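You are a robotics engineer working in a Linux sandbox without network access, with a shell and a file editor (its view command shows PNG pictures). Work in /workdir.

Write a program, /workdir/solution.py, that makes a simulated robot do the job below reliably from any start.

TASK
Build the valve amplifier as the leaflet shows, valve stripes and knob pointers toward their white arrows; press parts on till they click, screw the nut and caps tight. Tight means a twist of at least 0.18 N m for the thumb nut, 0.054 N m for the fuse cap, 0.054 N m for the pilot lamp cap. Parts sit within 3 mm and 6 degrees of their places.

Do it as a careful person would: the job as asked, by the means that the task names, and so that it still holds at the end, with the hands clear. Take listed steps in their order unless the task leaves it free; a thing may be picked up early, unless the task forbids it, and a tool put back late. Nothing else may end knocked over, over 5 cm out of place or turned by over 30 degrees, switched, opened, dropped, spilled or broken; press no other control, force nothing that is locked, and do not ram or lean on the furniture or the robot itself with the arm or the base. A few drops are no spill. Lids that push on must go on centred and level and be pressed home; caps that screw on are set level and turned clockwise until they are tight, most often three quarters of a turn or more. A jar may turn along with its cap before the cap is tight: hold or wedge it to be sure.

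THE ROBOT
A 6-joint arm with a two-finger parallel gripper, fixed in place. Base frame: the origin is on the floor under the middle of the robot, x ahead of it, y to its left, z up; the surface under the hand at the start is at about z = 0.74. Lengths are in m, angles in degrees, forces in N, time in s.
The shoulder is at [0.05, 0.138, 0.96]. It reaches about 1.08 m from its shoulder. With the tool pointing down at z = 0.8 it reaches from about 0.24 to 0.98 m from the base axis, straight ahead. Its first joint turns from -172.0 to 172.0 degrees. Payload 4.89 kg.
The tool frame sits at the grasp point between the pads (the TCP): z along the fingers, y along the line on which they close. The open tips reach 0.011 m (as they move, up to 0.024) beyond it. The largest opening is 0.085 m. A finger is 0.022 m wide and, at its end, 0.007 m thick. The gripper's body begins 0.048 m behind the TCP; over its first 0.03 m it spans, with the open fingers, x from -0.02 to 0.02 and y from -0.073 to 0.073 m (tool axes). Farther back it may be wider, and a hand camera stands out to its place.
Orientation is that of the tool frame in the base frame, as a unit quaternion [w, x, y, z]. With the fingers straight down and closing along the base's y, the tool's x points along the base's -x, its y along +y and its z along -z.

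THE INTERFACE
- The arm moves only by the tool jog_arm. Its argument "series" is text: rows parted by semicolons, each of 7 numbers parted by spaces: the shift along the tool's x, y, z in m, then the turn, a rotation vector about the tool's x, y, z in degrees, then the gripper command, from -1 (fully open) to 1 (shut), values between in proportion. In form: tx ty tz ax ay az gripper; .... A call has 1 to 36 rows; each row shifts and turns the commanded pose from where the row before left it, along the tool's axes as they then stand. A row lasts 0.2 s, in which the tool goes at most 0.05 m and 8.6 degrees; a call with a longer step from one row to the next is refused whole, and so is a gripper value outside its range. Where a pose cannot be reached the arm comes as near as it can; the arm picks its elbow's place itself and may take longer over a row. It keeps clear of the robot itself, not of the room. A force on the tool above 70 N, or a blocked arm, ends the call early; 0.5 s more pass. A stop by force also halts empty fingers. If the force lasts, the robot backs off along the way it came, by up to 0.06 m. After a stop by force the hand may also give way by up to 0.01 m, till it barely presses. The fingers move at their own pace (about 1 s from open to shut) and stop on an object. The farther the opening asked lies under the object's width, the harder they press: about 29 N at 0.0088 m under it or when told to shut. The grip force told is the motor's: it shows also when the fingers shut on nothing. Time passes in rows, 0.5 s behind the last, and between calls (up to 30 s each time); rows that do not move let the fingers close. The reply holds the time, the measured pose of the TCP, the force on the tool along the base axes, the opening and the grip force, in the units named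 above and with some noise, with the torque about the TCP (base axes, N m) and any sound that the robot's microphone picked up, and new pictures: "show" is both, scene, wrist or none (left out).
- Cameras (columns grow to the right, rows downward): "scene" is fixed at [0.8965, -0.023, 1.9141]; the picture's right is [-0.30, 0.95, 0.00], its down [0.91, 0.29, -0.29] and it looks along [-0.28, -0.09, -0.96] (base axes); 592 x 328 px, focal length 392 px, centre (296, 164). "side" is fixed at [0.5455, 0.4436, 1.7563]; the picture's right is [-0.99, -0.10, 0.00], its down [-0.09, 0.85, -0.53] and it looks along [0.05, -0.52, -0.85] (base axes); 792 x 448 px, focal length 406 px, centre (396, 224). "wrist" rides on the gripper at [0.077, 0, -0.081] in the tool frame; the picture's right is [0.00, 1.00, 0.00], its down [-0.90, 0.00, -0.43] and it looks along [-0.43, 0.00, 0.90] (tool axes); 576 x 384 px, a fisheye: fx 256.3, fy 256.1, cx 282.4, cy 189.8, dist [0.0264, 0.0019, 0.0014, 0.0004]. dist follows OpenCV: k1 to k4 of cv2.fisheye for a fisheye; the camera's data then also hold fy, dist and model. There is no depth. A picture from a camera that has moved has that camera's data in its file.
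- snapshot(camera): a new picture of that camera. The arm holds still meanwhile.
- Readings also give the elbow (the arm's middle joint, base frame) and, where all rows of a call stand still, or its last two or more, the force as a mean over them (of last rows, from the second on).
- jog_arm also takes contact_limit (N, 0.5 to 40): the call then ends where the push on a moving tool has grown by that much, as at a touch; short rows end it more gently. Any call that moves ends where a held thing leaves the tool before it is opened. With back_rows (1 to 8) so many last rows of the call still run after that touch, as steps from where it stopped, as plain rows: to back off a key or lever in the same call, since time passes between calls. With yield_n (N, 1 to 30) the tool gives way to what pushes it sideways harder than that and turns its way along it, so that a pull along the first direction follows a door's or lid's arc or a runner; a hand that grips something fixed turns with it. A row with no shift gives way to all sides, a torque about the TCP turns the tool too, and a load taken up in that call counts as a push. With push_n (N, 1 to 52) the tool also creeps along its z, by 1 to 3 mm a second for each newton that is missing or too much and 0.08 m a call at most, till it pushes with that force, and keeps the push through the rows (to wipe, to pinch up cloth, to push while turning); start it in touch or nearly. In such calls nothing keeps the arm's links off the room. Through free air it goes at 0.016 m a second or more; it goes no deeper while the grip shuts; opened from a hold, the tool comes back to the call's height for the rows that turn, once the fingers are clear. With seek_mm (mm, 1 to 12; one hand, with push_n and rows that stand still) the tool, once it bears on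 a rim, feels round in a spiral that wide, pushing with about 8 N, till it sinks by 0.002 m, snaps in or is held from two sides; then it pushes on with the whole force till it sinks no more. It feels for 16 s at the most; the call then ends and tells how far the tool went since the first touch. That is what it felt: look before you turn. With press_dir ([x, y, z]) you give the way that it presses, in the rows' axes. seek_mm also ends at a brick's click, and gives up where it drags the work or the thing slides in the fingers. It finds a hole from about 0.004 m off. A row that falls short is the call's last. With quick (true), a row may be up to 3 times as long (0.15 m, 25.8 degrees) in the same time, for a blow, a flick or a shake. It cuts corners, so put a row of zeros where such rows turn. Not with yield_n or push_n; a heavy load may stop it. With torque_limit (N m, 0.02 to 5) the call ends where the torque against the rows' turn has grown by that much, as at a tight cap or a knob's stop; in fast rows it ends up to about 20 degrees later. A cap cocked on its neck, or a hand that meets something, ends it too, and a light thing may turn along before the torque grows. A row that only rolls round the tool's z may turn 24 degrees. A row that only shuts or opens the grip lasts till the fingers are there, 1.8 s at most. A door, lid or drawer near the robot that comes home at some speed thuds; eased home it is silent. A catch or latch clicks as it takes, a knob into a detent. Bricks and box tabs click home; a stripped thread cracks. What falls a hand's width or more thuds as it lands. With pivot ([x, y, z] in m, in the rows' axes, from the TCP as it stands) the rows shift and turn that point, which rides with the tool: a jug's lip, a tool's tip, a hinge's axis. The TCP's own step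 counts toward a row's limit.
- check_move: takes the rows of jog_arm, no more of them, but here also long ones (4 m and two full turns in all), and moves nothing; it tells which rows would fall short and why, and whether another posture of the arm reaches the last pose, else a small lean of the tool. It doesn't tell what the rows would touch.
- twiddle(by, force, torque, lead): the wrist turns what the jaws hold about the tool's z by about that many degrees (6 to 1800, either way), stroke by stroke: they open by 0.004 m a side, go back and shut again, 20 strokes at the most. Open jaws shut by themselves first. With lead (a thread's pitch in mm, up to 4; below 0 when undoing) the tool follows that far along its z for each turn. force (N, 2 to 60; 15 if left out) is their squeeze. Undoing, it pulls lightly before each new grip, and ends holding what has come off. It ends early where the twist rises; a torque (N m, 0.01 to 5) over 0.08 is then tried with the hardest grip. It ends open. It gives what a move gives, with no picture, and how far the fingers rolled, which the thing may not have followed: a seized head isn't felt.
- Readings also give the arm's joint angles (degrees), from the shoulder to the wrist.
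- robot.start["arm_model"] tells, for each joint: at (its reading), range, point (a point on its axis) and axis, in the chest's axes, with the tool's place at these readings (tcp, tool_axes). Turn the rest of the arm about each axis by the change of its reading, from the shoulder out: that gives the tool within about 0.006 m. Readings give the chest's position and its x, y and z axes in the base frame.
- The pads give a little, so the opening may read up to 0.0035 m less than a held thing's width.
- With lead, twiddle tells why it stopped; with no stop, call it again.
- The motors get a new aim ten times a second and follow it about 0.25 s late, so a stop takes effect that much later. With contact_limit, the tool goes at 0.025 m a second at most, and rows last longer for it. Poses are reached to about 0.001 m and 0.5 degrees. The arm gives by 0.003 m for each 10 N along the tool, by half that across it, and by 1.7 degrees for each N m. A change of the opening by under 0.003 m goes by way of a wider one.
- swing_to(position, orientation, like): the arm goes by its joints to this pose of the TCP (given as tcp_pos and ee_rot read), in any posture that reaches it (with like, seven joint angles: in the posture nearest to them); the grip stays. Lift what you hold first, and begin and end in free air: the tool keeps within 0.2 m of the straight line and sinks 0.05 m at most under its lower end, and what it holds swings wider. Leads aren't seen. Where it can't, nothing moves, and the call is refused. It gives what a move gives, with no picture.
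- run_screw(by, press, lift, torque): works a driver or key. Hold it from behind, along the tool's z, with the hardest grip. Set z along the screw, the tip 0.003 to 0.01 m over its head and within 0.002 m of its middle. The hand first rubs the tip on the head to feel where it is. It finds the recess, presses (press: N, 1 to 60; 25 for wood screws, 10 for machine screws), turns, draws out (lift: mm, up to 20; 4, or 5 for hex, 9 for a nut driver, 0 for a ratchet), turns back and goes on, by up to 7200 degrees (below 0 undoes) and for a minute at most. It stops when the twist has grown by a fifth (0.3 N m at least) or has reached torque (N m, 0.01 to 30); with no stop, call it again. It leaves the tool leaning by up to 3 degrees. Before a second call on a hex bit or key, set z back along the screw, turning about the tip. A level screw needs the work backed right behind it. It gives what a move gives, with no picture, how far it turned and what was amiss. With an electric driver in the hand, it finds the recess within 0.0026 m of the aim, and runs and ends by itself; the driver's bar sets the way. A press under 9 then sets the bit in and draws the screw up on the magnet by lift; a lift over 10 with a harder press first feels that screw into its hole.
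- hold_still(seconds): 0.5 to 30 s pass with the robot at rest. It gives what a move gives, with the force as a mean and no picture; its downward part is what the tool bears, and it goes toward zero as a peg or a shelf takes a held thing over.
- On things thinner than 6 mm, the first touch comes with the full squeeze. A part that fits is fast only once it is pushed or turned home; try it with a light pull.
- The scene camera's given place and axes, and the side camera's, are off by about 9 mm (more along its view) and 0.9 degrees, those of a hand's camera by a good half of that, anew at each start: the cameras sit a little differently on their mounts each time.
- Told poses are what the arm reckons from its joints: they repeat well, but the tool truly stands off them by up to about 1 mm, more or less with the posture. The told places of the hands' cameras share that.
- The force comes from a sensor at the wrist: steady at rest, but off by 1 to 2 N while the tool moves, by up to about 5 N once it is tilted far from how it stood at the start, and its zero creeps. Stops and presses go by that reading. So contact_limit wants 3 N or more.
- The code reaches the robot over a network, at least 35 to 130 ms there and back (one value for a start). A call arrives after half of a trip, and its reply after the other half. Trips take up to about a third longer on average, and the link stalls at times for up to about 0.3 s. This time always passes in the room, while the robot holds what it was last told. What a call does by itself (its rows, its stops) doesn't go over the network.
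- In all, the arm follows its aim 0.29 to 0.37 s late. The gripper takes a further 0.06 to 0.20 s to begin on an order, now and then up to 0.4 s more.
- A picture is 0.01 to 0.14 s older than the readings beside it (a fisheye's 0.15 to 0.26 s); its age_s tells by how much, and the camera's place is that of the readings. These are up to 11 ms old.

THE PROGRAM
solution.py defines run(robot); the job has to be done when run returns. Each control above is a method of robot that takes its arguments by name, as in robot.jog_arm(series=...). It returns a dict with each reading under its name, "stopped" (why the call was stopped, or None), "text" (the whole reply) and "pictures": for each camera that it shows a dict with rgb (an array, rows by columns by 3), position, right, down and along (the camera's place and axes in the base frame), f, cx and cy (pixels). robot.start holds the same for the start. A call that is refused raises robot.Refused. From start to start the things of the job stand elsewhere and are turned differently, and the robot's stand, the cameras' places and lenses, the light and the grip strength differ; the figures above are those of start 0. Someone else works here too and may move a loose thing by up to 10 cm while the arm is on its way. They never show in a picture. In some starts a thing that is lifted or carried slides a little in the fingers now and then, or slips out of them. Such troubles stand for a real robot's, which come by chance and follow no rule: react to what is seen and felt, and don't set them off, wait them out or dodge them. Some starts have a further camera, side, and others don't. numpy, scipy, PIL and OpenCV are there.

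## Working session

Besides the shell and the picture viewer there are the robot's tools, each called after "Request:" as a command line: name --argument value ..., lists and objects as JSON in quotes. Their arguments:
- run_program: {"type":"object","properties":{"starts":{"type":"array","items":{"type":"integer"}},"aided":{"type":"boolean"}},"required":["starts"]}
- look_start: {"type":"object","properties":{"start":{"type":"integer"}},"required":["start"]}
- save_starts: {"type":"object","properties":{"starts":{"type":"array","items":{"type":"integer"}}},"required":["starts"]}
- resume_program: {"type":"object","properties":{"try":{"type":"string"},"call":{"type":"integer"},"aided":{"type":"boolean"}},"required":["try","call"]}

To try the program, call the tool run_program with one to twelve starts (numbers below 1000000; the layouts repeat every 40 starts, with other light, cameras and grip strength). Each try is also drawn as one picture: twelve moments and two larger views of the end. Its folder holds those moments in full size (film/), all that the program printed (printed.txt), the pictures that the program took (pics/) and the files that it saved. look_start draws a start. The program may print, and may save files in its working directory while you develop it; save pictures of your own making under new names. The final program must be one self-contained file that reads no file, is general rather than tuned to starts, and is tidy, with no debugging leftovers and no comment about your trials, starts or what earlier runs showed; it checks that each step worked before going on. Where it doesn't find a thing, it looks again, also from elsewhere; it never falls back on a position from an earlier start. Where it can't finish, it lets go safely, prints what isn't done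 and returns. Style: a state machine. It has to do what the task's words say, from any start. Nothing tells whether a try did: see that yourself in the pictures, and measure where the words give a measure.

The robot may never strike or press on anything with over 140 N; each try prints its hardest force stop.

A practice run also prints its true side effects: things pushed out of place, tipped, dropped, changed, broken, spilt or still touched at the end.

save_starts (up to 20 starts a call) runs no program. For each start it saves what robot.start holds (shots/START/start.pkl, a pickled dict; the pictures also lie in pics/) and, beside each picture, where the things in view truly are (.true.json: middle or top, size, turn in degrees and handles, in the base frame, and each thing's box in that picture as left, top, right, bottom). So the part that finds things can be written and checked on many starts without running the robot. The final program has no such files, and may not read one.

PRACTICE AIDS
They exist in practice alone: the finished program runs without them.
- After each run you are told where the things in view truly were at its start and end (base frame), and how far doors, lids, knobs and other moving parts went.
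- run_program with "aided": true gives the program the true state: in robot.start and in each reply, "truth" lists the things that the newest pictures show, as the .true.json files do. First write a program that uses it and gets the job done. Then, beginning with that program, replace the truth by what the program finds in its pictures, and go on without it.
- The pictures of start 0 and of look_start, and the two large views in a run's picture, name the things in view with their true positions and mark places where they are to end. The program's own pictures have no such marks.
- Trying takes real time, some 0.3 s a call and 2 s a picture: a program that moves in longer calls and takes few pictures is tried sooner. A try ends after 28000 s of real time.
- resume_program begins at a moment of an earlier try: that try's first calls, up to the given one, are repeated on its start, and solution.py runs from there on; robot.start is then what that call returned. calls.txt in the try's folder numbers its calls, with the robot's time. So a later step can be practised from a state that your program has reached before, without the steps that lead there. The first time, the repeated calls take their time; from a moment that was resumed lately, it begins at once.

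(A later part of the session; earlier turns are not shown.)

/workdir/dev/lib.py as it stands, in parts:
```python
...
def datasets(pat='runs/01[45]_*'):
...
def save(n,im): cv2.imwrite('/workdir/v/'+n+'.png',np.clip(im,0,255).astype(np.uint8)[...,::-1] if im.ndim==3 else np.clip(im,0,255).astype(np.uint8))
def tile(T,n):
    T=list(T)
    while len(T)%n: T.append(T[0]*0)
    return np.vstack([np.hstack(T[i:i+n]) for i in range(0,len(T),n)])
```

View /workdir/v/a.png

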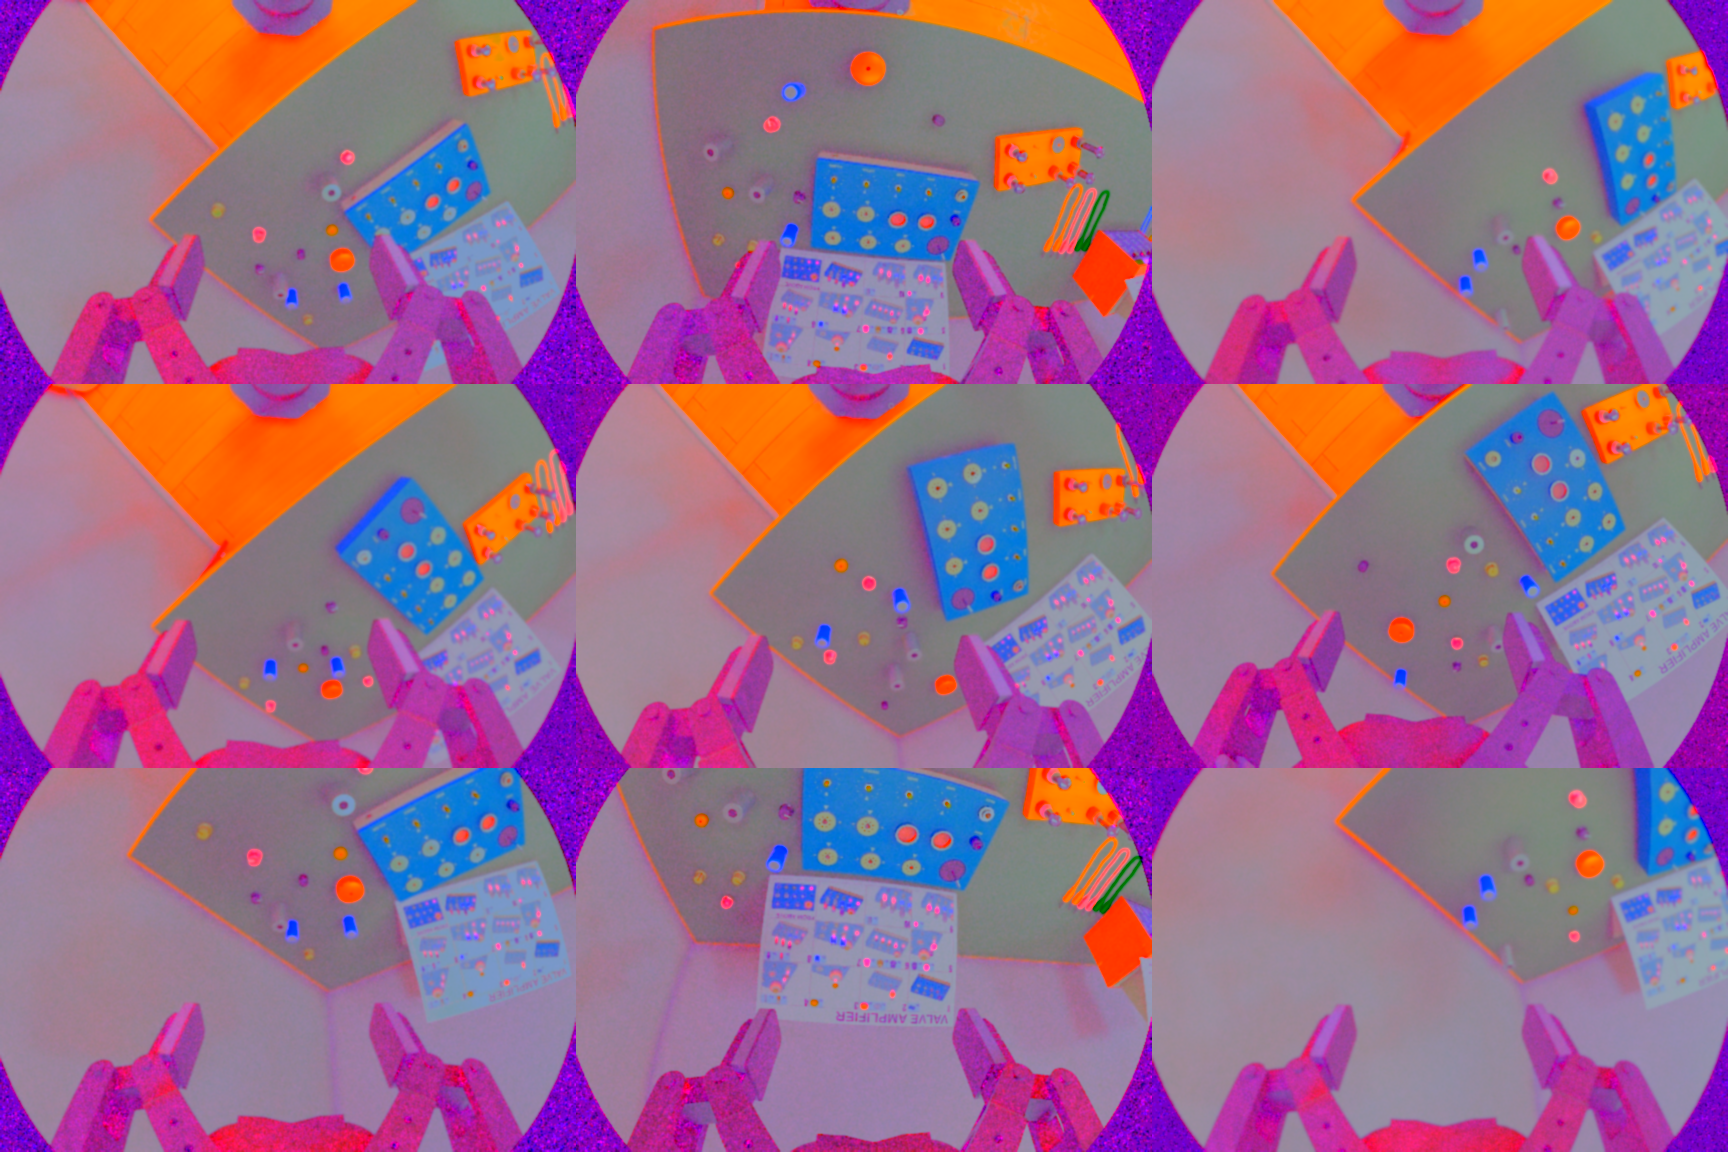

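```bash
cd /workdir; ls; ls src dev runs; cat src/a_base.py src/b_view.py
```

```text
base.py
cal0.py
cal1.py
chassis_views.pkl
d0.npy
dev
geo.py
geo2.py
geo3.py
pics
runs
shots
solution.py
src
start0
t1.py
util.py
v
dev:
c1.py
e1.py
e2.py
e3.py
e4.py
e5.py
e6.py
expbase.py
lib.py
sheet.py
stats.py
t1.py
t2.py
t_kin.py

runs:
003_start8
004_start0
005_start0
006_start0
007_start0
008_start0
009_start0
010_start0
011_start0
012_start0
013_start0
014_start0
014_start4
015_start1
015_start10
015_start12
015_start17
015_start28
015_start38
015_start6
015_start7

src:
a_base.py
b_view.py
k_kin.py
m_arm.py
"""Builds the valve amplifier: a state machine over the steps of the leaflet.

Every part is found in the pictures of the hand camera, gripped from above, measured
again in the fingers, and fitted under force control. Lengths are in metres and angles
in degrees, except where a table says millimetres.
"""
import itertools
from dataclasses import dataclass, field, replace

import cv2
import numpy as np
from scipy import ndimage
from scipy.optimize import least_squares, linear_sum_assignment
from scipy.spatial.transform import Rotation

MM = 0.001
UP = np.array([0.0, 0.0, 1.0])
TABLE = 0.74


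# ---------------------------------------------------------------- geometry

def wrap(angle):
    return (angle + 180.0) % 360.0 - 180.0


def heading(vector):
    return float(np.degrees(np.arctan2(vector[1], vector[0])))


def along(angle):
    """Level unit vector (or vectors) with this heading."""
    a = np.radians(angle)
    return np.stack([np.cos(a), np.sin(a), np.zeros_like(a)], -1)


def unit(vectors):
    return vectors / np.maximum(np.linalg.norm(vectors, axis=-1, keepdims=True), 1e-12)


def spacing(a, b):
    """Level distance between points."""
    return np.linalg.norm(np.asarray(a)[..., :2] - np.asarray(b)[..., :2], axis=-1)


def turn_z(angle):
    return np.array([along(angle), along(angle + 90.0), UP]).T


def turn_y(angle):
    c, s = np.cos(np.radians(angle)), np.sin(np.radians(angle))
    return np.array([[c, 0, s], [0, 1, 0], [-s, 0, c]])


def grid(*ranges):
    """All combinations of the values given, one to a row."""
    return np.stack(np.meshgrid(*ranges, indexing="ij"), -1).reshape(-1, len(ranges))


def steps(half, step):
    """Values from -half to half."""
    return np.arange(-round(half / step), round(half / step) + 1) * step


@dataclass(frozen=True)
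class Pose:
    """A place, a turn about the vertical, and then a lean about the turned y axis."""
    at: np.ndarray
    yaw: float = 0.0
    lean: float = 0.0

    @property
    def axes(self):
        return turn_z(self.yaw) @ turn_y(self.lean)

    @property
    def tool_axes(self):
        """The axes of a tool in this pose: it points down, its camera toward -x."""
        return self.axes * [-1, 1, -1]

    def to_world(self, points):
        return self.at + np.asarray(points) @ self.axes.T

    def to_local(self, points):
        return (np.asarray(points) - self.at) @ self.axes

    def shifted(self, shift):
        return replace(self, at=self.at + shift)

    def raised(self, height):
        return self.shifted(UP * height)

    def at_height(self, z):
        return self.raised(z - self.at[2])


class Trouble(Exception):
    """A step did not go as it should."""


# ---------------------------------------------------------------- pictures

class View:
    """A picture of the hand camera, with the camera's place corrected by `mount`."""

    def __init__(self, picture, mount=np.zeros(6)):
        self.picture = picture
        self.rgb = picture["rgb"]
        self.focal = np.array([picture["f"], picture.get("fy", picture["f"])])
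        self.centre = np.array([picture["cx"], picture["cy"]])
        self.dist = picture["dist"]
        told = Rotation.from_matrix(np.array([picture[k] for k in ("right", "down", "along")]).T)
        self.at = picture["position"] + told.apply(mount[:3])
        self.axes = (told * Rotation.from_rotvec(mount[3:])).as_matrix()

    def _bend(self, angle):
        a2, k = angle * angle, self.dist
        return 1 + a2 * (k[0] + a2 * (k[1] + a2 * (k[2] + a2 * k[3])))

    def project(self, points):
        local = (points - self.at) @ self.axes
        radial = np.maximum(np.hypot(local[..., 0], local[..., 1]), 1e-9)
        angle = np.arctan2(radial, local[..., 2])
        return self.centre + self.focal * local[..., :2] * (angle * self._bend(angle) / radial)[..., None]

    def rays(self, pixels):
        plane = (np.asarray(pixels, float) - self.centre) / self.focal
        bent = np.linalg.norm(plane, axis=-1, keepdims=True)
        angle = bent
        for _ in range(6):
            angle = bent / self._bend(angle)
        return np.concatenate([unit(plane) * np.sin(angle), np.cos(angle)], -1) @ self.axes.T

    def on_level(self, pixels, z):
        rays = self.rays(pixels)
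        return self.at + rays * (z - self.at[2]) / rays[..., 2:]


def sample(image, pixels):
    """The image's values at any array of pixel places; zero outside."""
    flat = pixels.reshape(-1, 2).astype(np.float32)
    padded = np.resize(flat, (-(-len(flat) // 1024), 1024, 2))
    values = cv2.remap(image, padded, None, cv2.INTER_LINEAR)
    return values.reshape(padded.shape[0] * 1024, -1)[:len(flat)].reshape(pixels.shape[:-1] + image.shape[2:])
```

```bash
cd /workdir; cat src/k_kin.py src/m_arm.py; cat dev/lib.py dev/c1.py dev/t2.py
```

```text
# ---------------------------------------------------------------- the arm

SHOULDER = np.array([0.06, 0.0, 0.96])
UPPER_ARM, FOREARM, WRIST_SIDE, WRIST_LINK, HAND_LENGTH = 0.425, 0.392, 0.134, 0.1, 0.242
FULL_OPENING = 0.0853


def tip_reach(opening):
    """How far the finger tips stand beyond the TCP."""
    return float(np.interp(opening, [0.021, 0.0425, 0.064, FULL_OPENING], [0.0242, 0.0224, 0.0182, 0.0111]))


@dataclass
class Posture:
    base: float
    elbow: float
    wrist: float
    roll: float
    spheres: np.ndarray


def posture(pose):
    """The elbow-up posture that reaches a tool pose with room to spare, or None."""
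    tool_x, _, tool_z = pose.tool_axes.T
    hub = pose.at - HAND_LENGTH * tool_z
    radius = spacing(hub, SHOULDER)
    if radius < 0.25:
        return None
    base = heading(hub - SHOULDER) - np.degrees(np.arcsin(WRIST_SIDE / radius))
    ahead, left = along(base), along(base + 90.0)
    link = unit(np.cross(tool_z, left))
    span = hub - WRIST_LINK * link - WRIST_SIDE * left - SHOULDER
    cosine = (span @ span - UPPER_ARM ** 2 - FOREARM ** 2) / (2 * UPPER_ARM * FOREARM)
    elbow = np.degrees(np.arccos(np.clip(cosine, -1, 1)))
    wrist = np.degrees(np.arccos(tool_z @ left))
    roll = np.degrees(np.arctan2(np.cross(tool_x, link) @ tool_z, -link @ tool_x))
    if not (20 < elbow < 152 and 35 < wrist < 145 and abs(roll) < 172):
        return None
    bend = np.radians(elbow)
    upper = np.arctan2(span @ ahead, span[2]) - np.arctan2(FOREARM * np.sin(bend), UPPER_ARM + FOREARM * np.cos(bend))
    joint = SHOULDER + UPPER_ARM * (ahead * np.sin(upper) + UP * np.cos(upper))
    end = SHOULDER + span
    capsules = [(joint + 0.02 * left, joint + 0.14 * left, 0.06), (joint, end, 0.045),
                (end - 0.015 * left, end + 0.13 * left, 0.045), (hub - 0.11 * link, hub + 0.01 * link, 0.045),
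                (hub - 0.02 * tool_z, hub + 0.11 * tool_z, 0.043)]
    spheres = [np.c_[np.linspace(a, b, 2 + int(np.linalg.norm(b - a) / 0.04)),
                     np.full(2 + int(np.linalg.norm(b - a) / 0.04), r)] for a, b, r in capsules]
    return Posture(base, elbow, wrist, roll, np.vstack(spheres))


def unwound(pose):
    """The same pose, its yaw counted the way the last joint has to turn to get there."""
    joints = posture(pose)
    if joints is None:
        return pose
    near = joints.base - joints.roll
    return replace(pose, yaw=near + wrap(pose.yaw - near))


def between(start, end, step, turn=8.0):
    """Evenly spaced poses after `start`, up to and with `end`."""
    angle = abs(end.yaw - start.yaw) + abs(end.lean - start.lean)
    count = int(np.ceil(max(np.linalg.norm(end.at - start.at) / step, angle / turn, 1) - 1e-6))
    return [Pose(start.at + (end.at - start.at) * t, start.yaw + (end.yaw - start.yaw) * t,
                 start.lean + (end.lean - start.lean) * t) for t in np.arange(1, count + 1) / count]


class Arm:
    """Sends rows to the robot and keeps track of the pose that they command."""

    def __init__(self, robot):
        self.robot = robot
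        self.reply = robot.start
        self.opening = FULL_OPENING
        self.sounds = []
        self.resync()

    @property
    def at(self):
        return np.array(self.reply["tcp_pos"], float)

    @property
    def axes(self):
        w, x, y, z = self.reply["ee_rot"]
        return Rotation.from_quat([x, y, z, w]).as_matrix()

    @property
    def width(self):
        return self.reply["gripper_width"]

    @property
    def force(self):
        return np.array(self.reply.get("mean force", self.reply["force"]), float)

    @property
    def measured(self):
        joints, axes = self.reply["joint angles"], self.axes
        near = joints[0] - joints[-1]
        yaw = near + wrap(heading(axes[:, 1]) - 90.0 - near)
        return Pose(self.at, yaw, float(np.degrees(np.arctan2(axes[2, 0], -axes[2, 2]))))

    def resync(self):
        """Takes the measured pose for the commanded one."""
        self.pose, self.aim_axes = self.measured, self.axes

    def call(self, control, **arguments):
        self.reply = getattr(self.robot, control)(**arguments)
        if self.reply.get("heard"):
            self.sounds.append(str(self.reply["heard"]))

    def send(self, rows, **options):
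        grip = float(np.clip(1 - 2 * self.opening / FULL_OPENING, -1, 1))
        series = ";".join(" ".join(f"{value:.6f}" for value in (*row, grip)) for row in rows)
        self.call("jog_arm", series=series, **options)

    def follow(self, poses, rest=0, **options):
        """Goes through the poses, one to a row. Tells whether it got to the end."""
        poses = list(poses)
        poses += [poses[-1] if poses else self.pose] * rest
        calls = -(-len(poses) // 36)
        for index, chunk in enumerate(np.array_split(np.arange(len(poses)), calls)):
            rows = []
            for pose in (poses[i] for i in chunk):
                turn = Rotation.from_matrix(self.aim_axes.T @ pose.tool_axes).as_rotvec(degrees=True)
                rows.append([*(pose.at - self.pose.at) @ self.aim_axes, *turn])
                self.pose, self.aim_axes = pose, pose.tool_axes
            self.send(rows, **{k: v for k, v in options.items() if k != "show" or index == calls - 1})
            skew = Rotation.from_matrix(self.aim_axes.T @ self.axes).magnitude()
            if self.reply["stopped"] or np.linalg.norm(self.at - self.pose.at) > 0.008 or skew > 0.05:
                self.resync()
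                return False
        return True

    def move(self, pose, step=0.045, **options):
        return self.follow(between(self.pose, pose, step, turn=7.5), **options)

    def grip(self, opening):
        self.opening = float(np.clip(opening, 0, FULL_OPENING))
        self.send([[0] * 6])

    def picture(self):
        self.send([[0] * 6] * 2, show="wrist")
        return self.reply["pictures"]["wrist"]
import glob,pickle,sys,time
for _f in sorted(glob.glob('/workdir/src/*.py')): exec(compile(open(_f).read(),_f,'exec'))
def datasets(pat='runs/01[45]_*'):
    for d in sorted(glob.glob(pat)):
        try: T,L=pickle.load(open(d+'/log.pkl','rb'))
        except FileNotFoundError: continue
        T=list(T)
        for l in L:
            for t in l[5] or []:
                if not any(spacing(t['centre'],u['centre'])<0.005 for u in T): T.append(t)
        yield d,T,L
def save(n,im): cv2.imwrite('/workdir/v/'+n+'.png',np.clip(im,0,255).astype(np.uint8)[...,::-1] if im.ndim==3 else np.clip(im,0,255).astype(np.uint8))
def tile(T,n):
    T=list(T)
    while len(T)%n: T.append(T[0]*0)
    return np.vstack([np.hstack(T[i:i+n]) for i in range(0,len(T),n)])
import pickle
def run(robot):
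    a=Arm(robot); log=[]
    def look(tag,p):
        assert posture(p),(tag,p)
        ok=a.move(unwound(p)); pic=a.picture()
        log.append((tag,pic,a.measured.at,a.measured.yaw,a.measured.lean,a.reply.get('truth')))
        if not ok or a.reply['stopped']: print('short',tag,a.reply['stopped'])
    T=robot.start['truth']
    c=[t for t in T if 'chassis' in t['name']][0]; w=[t for t in T if 'washer' in t['name']][0]
    a.move(a.pose.at_height(1.15))
    for az,leans in ((-40,(0,-30)),(-8,(-30,0)),(24,(0,-30))):
        for lean in leans: look('survey',Pose(along(az)*(0.5 if lean==0 else 0.6)+UP*1.15,az,lean))
    R=np.array(w['centre'])-turn_z(w['yaw'])@[-0.032,-0.034,0]; R[2]=0.95
    for d in (-90,90): look('rack',Pose(R,w['yaw']+90+(0 if d<0 else -90)))
    C=np.array(c['centre']);C[2]=1.0; b=posture(Pose(C)).base
    a.move(a.pose.at_height(1.0))
    for d in (-135,-45,45,135): look('spin',Pose(C,b+d))
    for d in (135,45,-45,-135): look('spin',Pose(C-UP*0.1,b+d))
    for lean in (-20,25): look('tilt',Pose(C-UP*0.05+along(b)*(0.05 if lean>0 else -0.03),b,lean))
    a.move(a.pose.at_height(1.06))
    seen=[]
    for l in log:
        for t in l[5] or []:
            if any(n in t['name'] for n in('knob','shield','capac','transf','nut',' cap')) and not any(spacing(t['centre'],u['centre'])<0.01 for u in seen): seen.append(t)
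    seen.sort(key=lambda t:np.hypot(*t['centre'][:2]))
    P=np.array([t['centre'] for t in seen]); m=P.mean(0); az=heading(m)
    for r,lean in ((0.55,0),(0.68,-15)):
        look('mid',Pose(along(az)*r+UP*1.02,az,lean))
    for t in seen:
        p=np.array(t['centre']); r=np.hypot(*p[:2])
        if r<0.8 and p[1]>P[:,1].min()+0.06:
            p[2]=0.90; look('near',Pose(p,heading(p)))
    pickle.dump((T,log),open('log.pkl','wb'))
exec(open('/workdir/dev/lib.py').read())
def feats(rgb):
    L=np.log(rgb.astype(np.float32)+8); return np.dstack([L[...,0]-L[...,1],L[...,2]-L[...,1],L[...,1]])
rows=[]
for d,T,L in datasets():
    V=[View(l[1]) for l in L[:6]]
    g=grid(np.arange(.45,.85,.01),np.arange(-50,30,1.5)); P=along(g[:,1])*g[:,:1]+UP*TABLE
    S=[]
    for v in V:
        uv=v.project(P); ok=(uv[:,1]>5)&(uv[:,1]<220)&(abs(uv[:,0]-282)<230); S.append(sample(feats(v.rgb),uv[ok]))
    S=np.vstack(S); m=np.median(S,0)
    for r in (0.15,0.08,0.05,0.04,0.04): m=np.median(S[np.linalg.norm(S[:,:2]-m[:2],axis=1)<r],0)
    near=np.linalg.norm(S[:,:2]-m[:2],axis=1)<0.05
    print(d,np.round(m,3),near.mean().round(2),S[near].std(0).round(3))
    for k in (0,1):
        F=cv2.GaussianBlur(feats(V[k].rgb),(0,0),0.8)-m
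        rows.append(np.dstack([128+F[...,0]*600,128+F[...,2]*60,128+F[...,1]*600]))
save('a',tile(rows[::2][:6]+rows[1::2][:3],3))
```

View /workdir/start0/pics/000_scene.png

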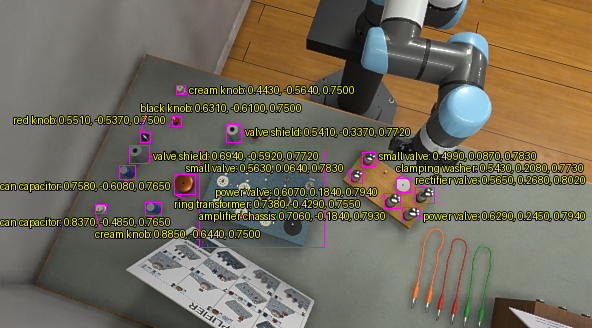

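```bash
cd /workdir; cat > dev/t3.py <<'E'
exec(open('/workdir/dev/lib.py').read())
D=list(datasets())
for d,T,L in D: print(d,len(L),[l[0] for l in L][-10:])
d,T,L=D[0]
for t in T: print(t)
save('a',tile([l[1]['rgb'] for l in L[:6]],3))
print(L[0][1].keys())
E
python3 dev/t3.py; cat shots/0/pics/*scene*.true.json | head -c 1500; python3 -c "
import pickle
s=pickle.load(open('/workdir/shots/0/start.pkl','rb'));print(s.keys());print({k:(v['rgb'].shape,[x for x in v if x!='rgb']) for k,v in s['pictures'].items()})"
```

```text
runs/014_start0 18 ['spin', 'spin', 'spin', 'spin', 'spin', 'spin', 'spin', 'spin', 'tilt', 'tilt']
runs/014_start4 18 ['spin', 'spin', 'spin', 'spin', 'spin', 'spin', 'spin', 'spin', 'tilt', 'tilt']
runs/015_start1 23 ['spin', 'spin', 'spin', 'tilt', 'tilt', 'mid', 'mid', 'near', 'near', 'near']
runs/015_start10 21 ['spin', 'spin', 'spin', 'spin', 'spin', 'tilt', 'tilt', 'mid', 'mid', 'near']
runs/015_start12 22 ['spin', 'spin', 'spin', 'spin', 'tilt', 'tilt', 'mid', 'mid', 'near', 'near']
runs/015_start17 24 ['spin', 'spin', 'tilt', 'tilt', 'mid', 'mid', 'near', 'near', 'near', 'near']
runs/015_start38 24 ['spin', 'spin', 'tilt', 'tilt', 'mid', 'mid', 'near', 'near', 'near', 'near']
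runs/015_start6 23 ['spin', 'spin', 'spin', 'tilt', 'tilt', 'mid', 'mid', 'near', 'near', 'near']
runs/015_start7 28 ['mid', 'mid', 'near', 'near', 'near', 'near', 'near', 'near', 'near', 'near']
{'name': 'amplifier chassis', 'centre': [0.706, -0.184, 0.793], 'size': [0.32, 0.2, 0.106], 'yaw': -91.0, 'tilt': 0, 'foot_top_z': [0.74, 0.846]}
{'name': 'ring transformer', 'centre': [0.738, -0.429, 0.755], 'size': [0.058, 0.058, 0.03], 'yaw': -68.0, 'tilt': 0, 'foot_top_z': [0.74, 0.77]}
{'name': 'clamping washer', 'centre': [0.543, 0.208, 0.773], 'size': [0.042, 0.042, 0.002], 'yaw': -110.0, 'tilt': 0, 'foot_top_z': [0.772, 0.774]}
{'name': 'rectifier valve', 'centre': [0.565, 0.268, 0.802], 'size': [0.041, 0.041, 0.108], 'yaw': -90.0, 'tilt': 0, 'foot_top_z': [0.747, 0.856]}
{'name': 'power valve', 'centre': [0.607, 0.184, 0.794], 'size': [0.032, 0.032, 0.092], 'yaw': -125.0, 'tilt': 0, 'foot_top_z': [0.747, 0.84]}
{'name': 'power valve', 'centre': [0.629, 0.245, 0.794], 'size': [0.032, 0.032, 0.092], 'yaw': -80.0, 'tilt': 0, 'foot_top_z': [0.747, 0.84]}
{'name': 'small valve', 'centre': [0.563, 0.064, 0.783], 'size': [0.032, 0.032, 0.07], 'yaw': -135.0, 'tilt': 0, 'foot_top_z': [0.747, 0.818]}
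{'name': 'small valve', 'centre': [0.499, 0.087, 0.783], 'size': [0.032, 0.032, 0.07], 'yaw': -100.0, 'tilt': 0, 'foot_top_z': [0.747, 0.818]}
{'name': 'valve shield', 'centre': [0.541, -0.337, 0.772], 'size': [0.04, 0.04, 0.065], 'yaw': 13.0, 'tilt': 0, 'foot_top_z': [0.74, 0.805]}
{'name': 'valve shield', 'centre': [0.694, -0.592, 0.772], 'size': [0.04, 0.04, 0.065], 'yaw': -158.0, 'tilt': 0, 'foot_top_z': [0.74, 0.805]}
{'name': 'can capacitor', 'centre': [0.758, -0.608, 0.765], 'size': [0.03, 0.03, 0.05], 'yaw': 66.0, 'tilt': 0, 'foot_top_z': [0.74, 0.79]}
{'name': 'can capacitor', 'centre': [0.837, -0.485, 0.765], 'size': [0.03, 0.03, 0.05], 'yaw': -8.0, 'tilt': 0, 'foot_top_z': [0.74, 0.79]}
{'name': 'red knob', 'centre': [0.551, -0.537, 0.75], 'size': [0.027, 0.027, 0.02], 'yaw': 139.0, 'tilt': 0, 'foot_top_z': [0.74, 0.76]}
{'name': 'cream knob', 'centre': [0.885, -0.644, 0.75], 'size': [0.027, 0.027, 0.02], 'yaw': -81.0, 'tilt': 0, 'foot_top_z': [0.74, 0.76]}
{'name': 'cream knob', 'centre': [0.443, -0.564, 0.75], 'size': [0.027, 0.027, 0.02], 'yaw': 98.0, 'tilt': 0, 'foot_top_z': [0.74, 0.76]}
{'name': 'black knob', 'centre': [0.631, -0.61, 0.75], 'size': [0.027, 0.027, 0.02], 'yaw': -25.0, 'tilt': 0, 'foot_top_z': [0.74, 0.76]}
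{'name': 'fuse', 'centre': [0.521, 0.148, 0.768], 'size': [0.006, 0.006, 0.032], 'yaw': -110.0, 'tilt': 0, 'foot_top_z': [0.752, 0.784]}
dict_keys(['position', 'right', 'down', 'along', 'f', 'cx', 'cy', 'fy', 'dist', 'model', 'age_s', 'rgb'])
{"time_s": 0.0, "things": [{"name": "amplifier chassis", "centre": [0.706, -0.184, 0.793], "size": [0.32, 0.2, 0.106], "yaw": -91.0, "tilt": 0, "foot_top_z": [0.74, 0.846], "box": [199, 149, 324, 247]}, {"name": "ring transformer", "centre": [0.738, -0.429, 0.755], "size": [0.058, 0.058, 0.03], "yaw": -68.0, "tilt": 0, "foot_top_z": [0.74, 0.77], "box": [174, 174, 195, 194]}, {"name": "clamping washer", "centre": [0.543, 0.208, 0.773], "size": [0.042, 0.042, 0.002], "yaw": -110.0, "tilt": 0, "foot_top_z": [0.772, 0.774], "box": [396, 178, 410, 192]}, {"name": "rectifier valve", "centre": [0.565, 0.268, 0.802], "size": [0.041, 0.041, 0.108], "yaw": -90.0, "tilt": 0, "foot_top_z": [0.747, 0.856], "box": [415, 187, 434, 203]}, {"name": "power valve", "centre": [0.607, 0.184, 0.794], "size": [0.032, 0.032, 0.092], "yaw": -125.0, "tilt": 0, "foot_top_z": [0.747, 0.84], "box": [384, 193, 400, 208]}, {"name": "power valve", "centre": [0.629, 0.245, 0.794], "size": [0.032, 0.032, 0.092], "yaw": -80.0, "tilt": 0, "foot_top_z": [0.747, 0.84], "box": [402, 207, 419, 221]}, {"name": "small valve", "centre": [0.563, 0.064, 0.783], "size": [0.032, 0.032, 0.07], "yaw": -135.0, "tilt": 0, "foot_top_z": [0.747, 0.818], "box": [350, 169, 362, 183]}, {"name": "small valve", "centre": [0.499, 0.087, 0.783], "size": [0.032, 0.032, 0.07], "yaw": -100.0, "tilt": 0, "foot_top_z": [0.747, 0.818], "box": [362, 152, 375, 166]}, {"name": "valve shield", "centre": [0.541, -0.337, 0.772], "size": [0.04, 0dict_keys(['stopped', 'text', 'clock', 'tcp_pos', 'ee_rot',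 'force', 'torque', 'gripper_width', 'grasp_force', 'joint angles', 'elbow', 'chest position', 'chest axes', 'pictures', 'arm_model'])
{'scene': ((328, 592, 3), ['position', 'right', 'down', 'along', 'f', 'cx', 'cy', 'age_s']), 'wrist': ((384, 576, 3), ['position', 'right', 'down', 'along', 'f', 'cx', 'cy', 'fy', 'dist', 'model', 'age_s']), 'side': ((448, 792, 3), ['position', 'right', 'down', 'along', 'f', 'cx', 'cy', 'age_s'])}
```

View /workdir/v/a.png

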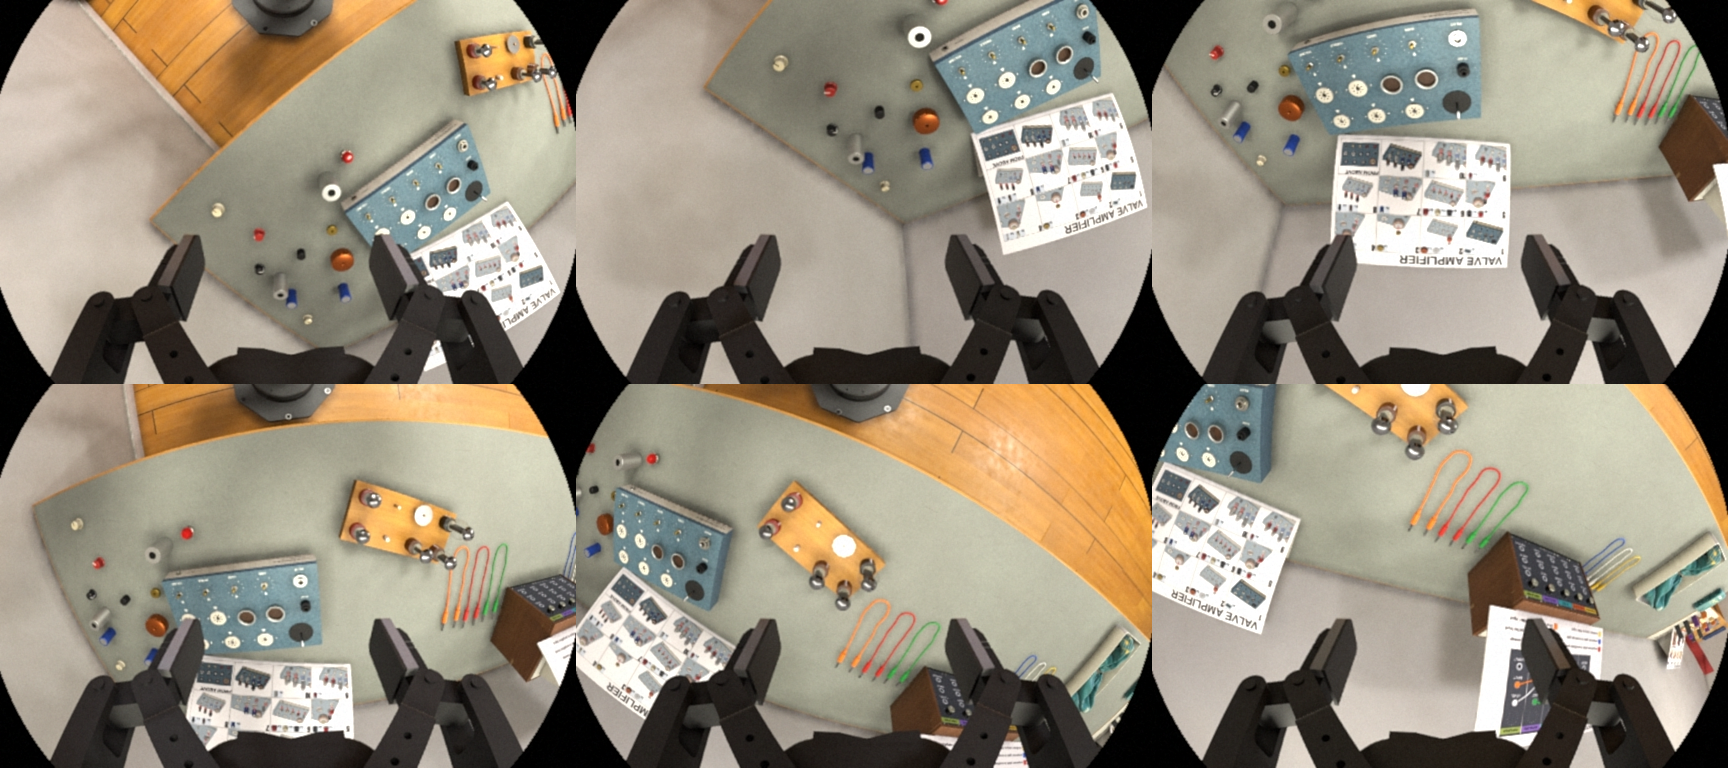

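```bash
cd /workdir; cat > dev/t3.py <<'E'
exec(open('/workdir/dev/lib.py').read())
ims=[]
for k in range(0,20):
    s=pickle.load(open(f'/workdir/shots/{k}/start.pkl','rb'))
    im=s['pictures']['scene']['rgb']; im=cv2.resize(im,(480,270),interpolation=cv2.INTER_AREA).copy()
    cv2.putText(im,str(k),(5,20),0,0.7,(255,255,0),2); ims.append(im)
save('a',tile(ims,4))
E
python3 dev/t3.py
```

```text
(no output)
```

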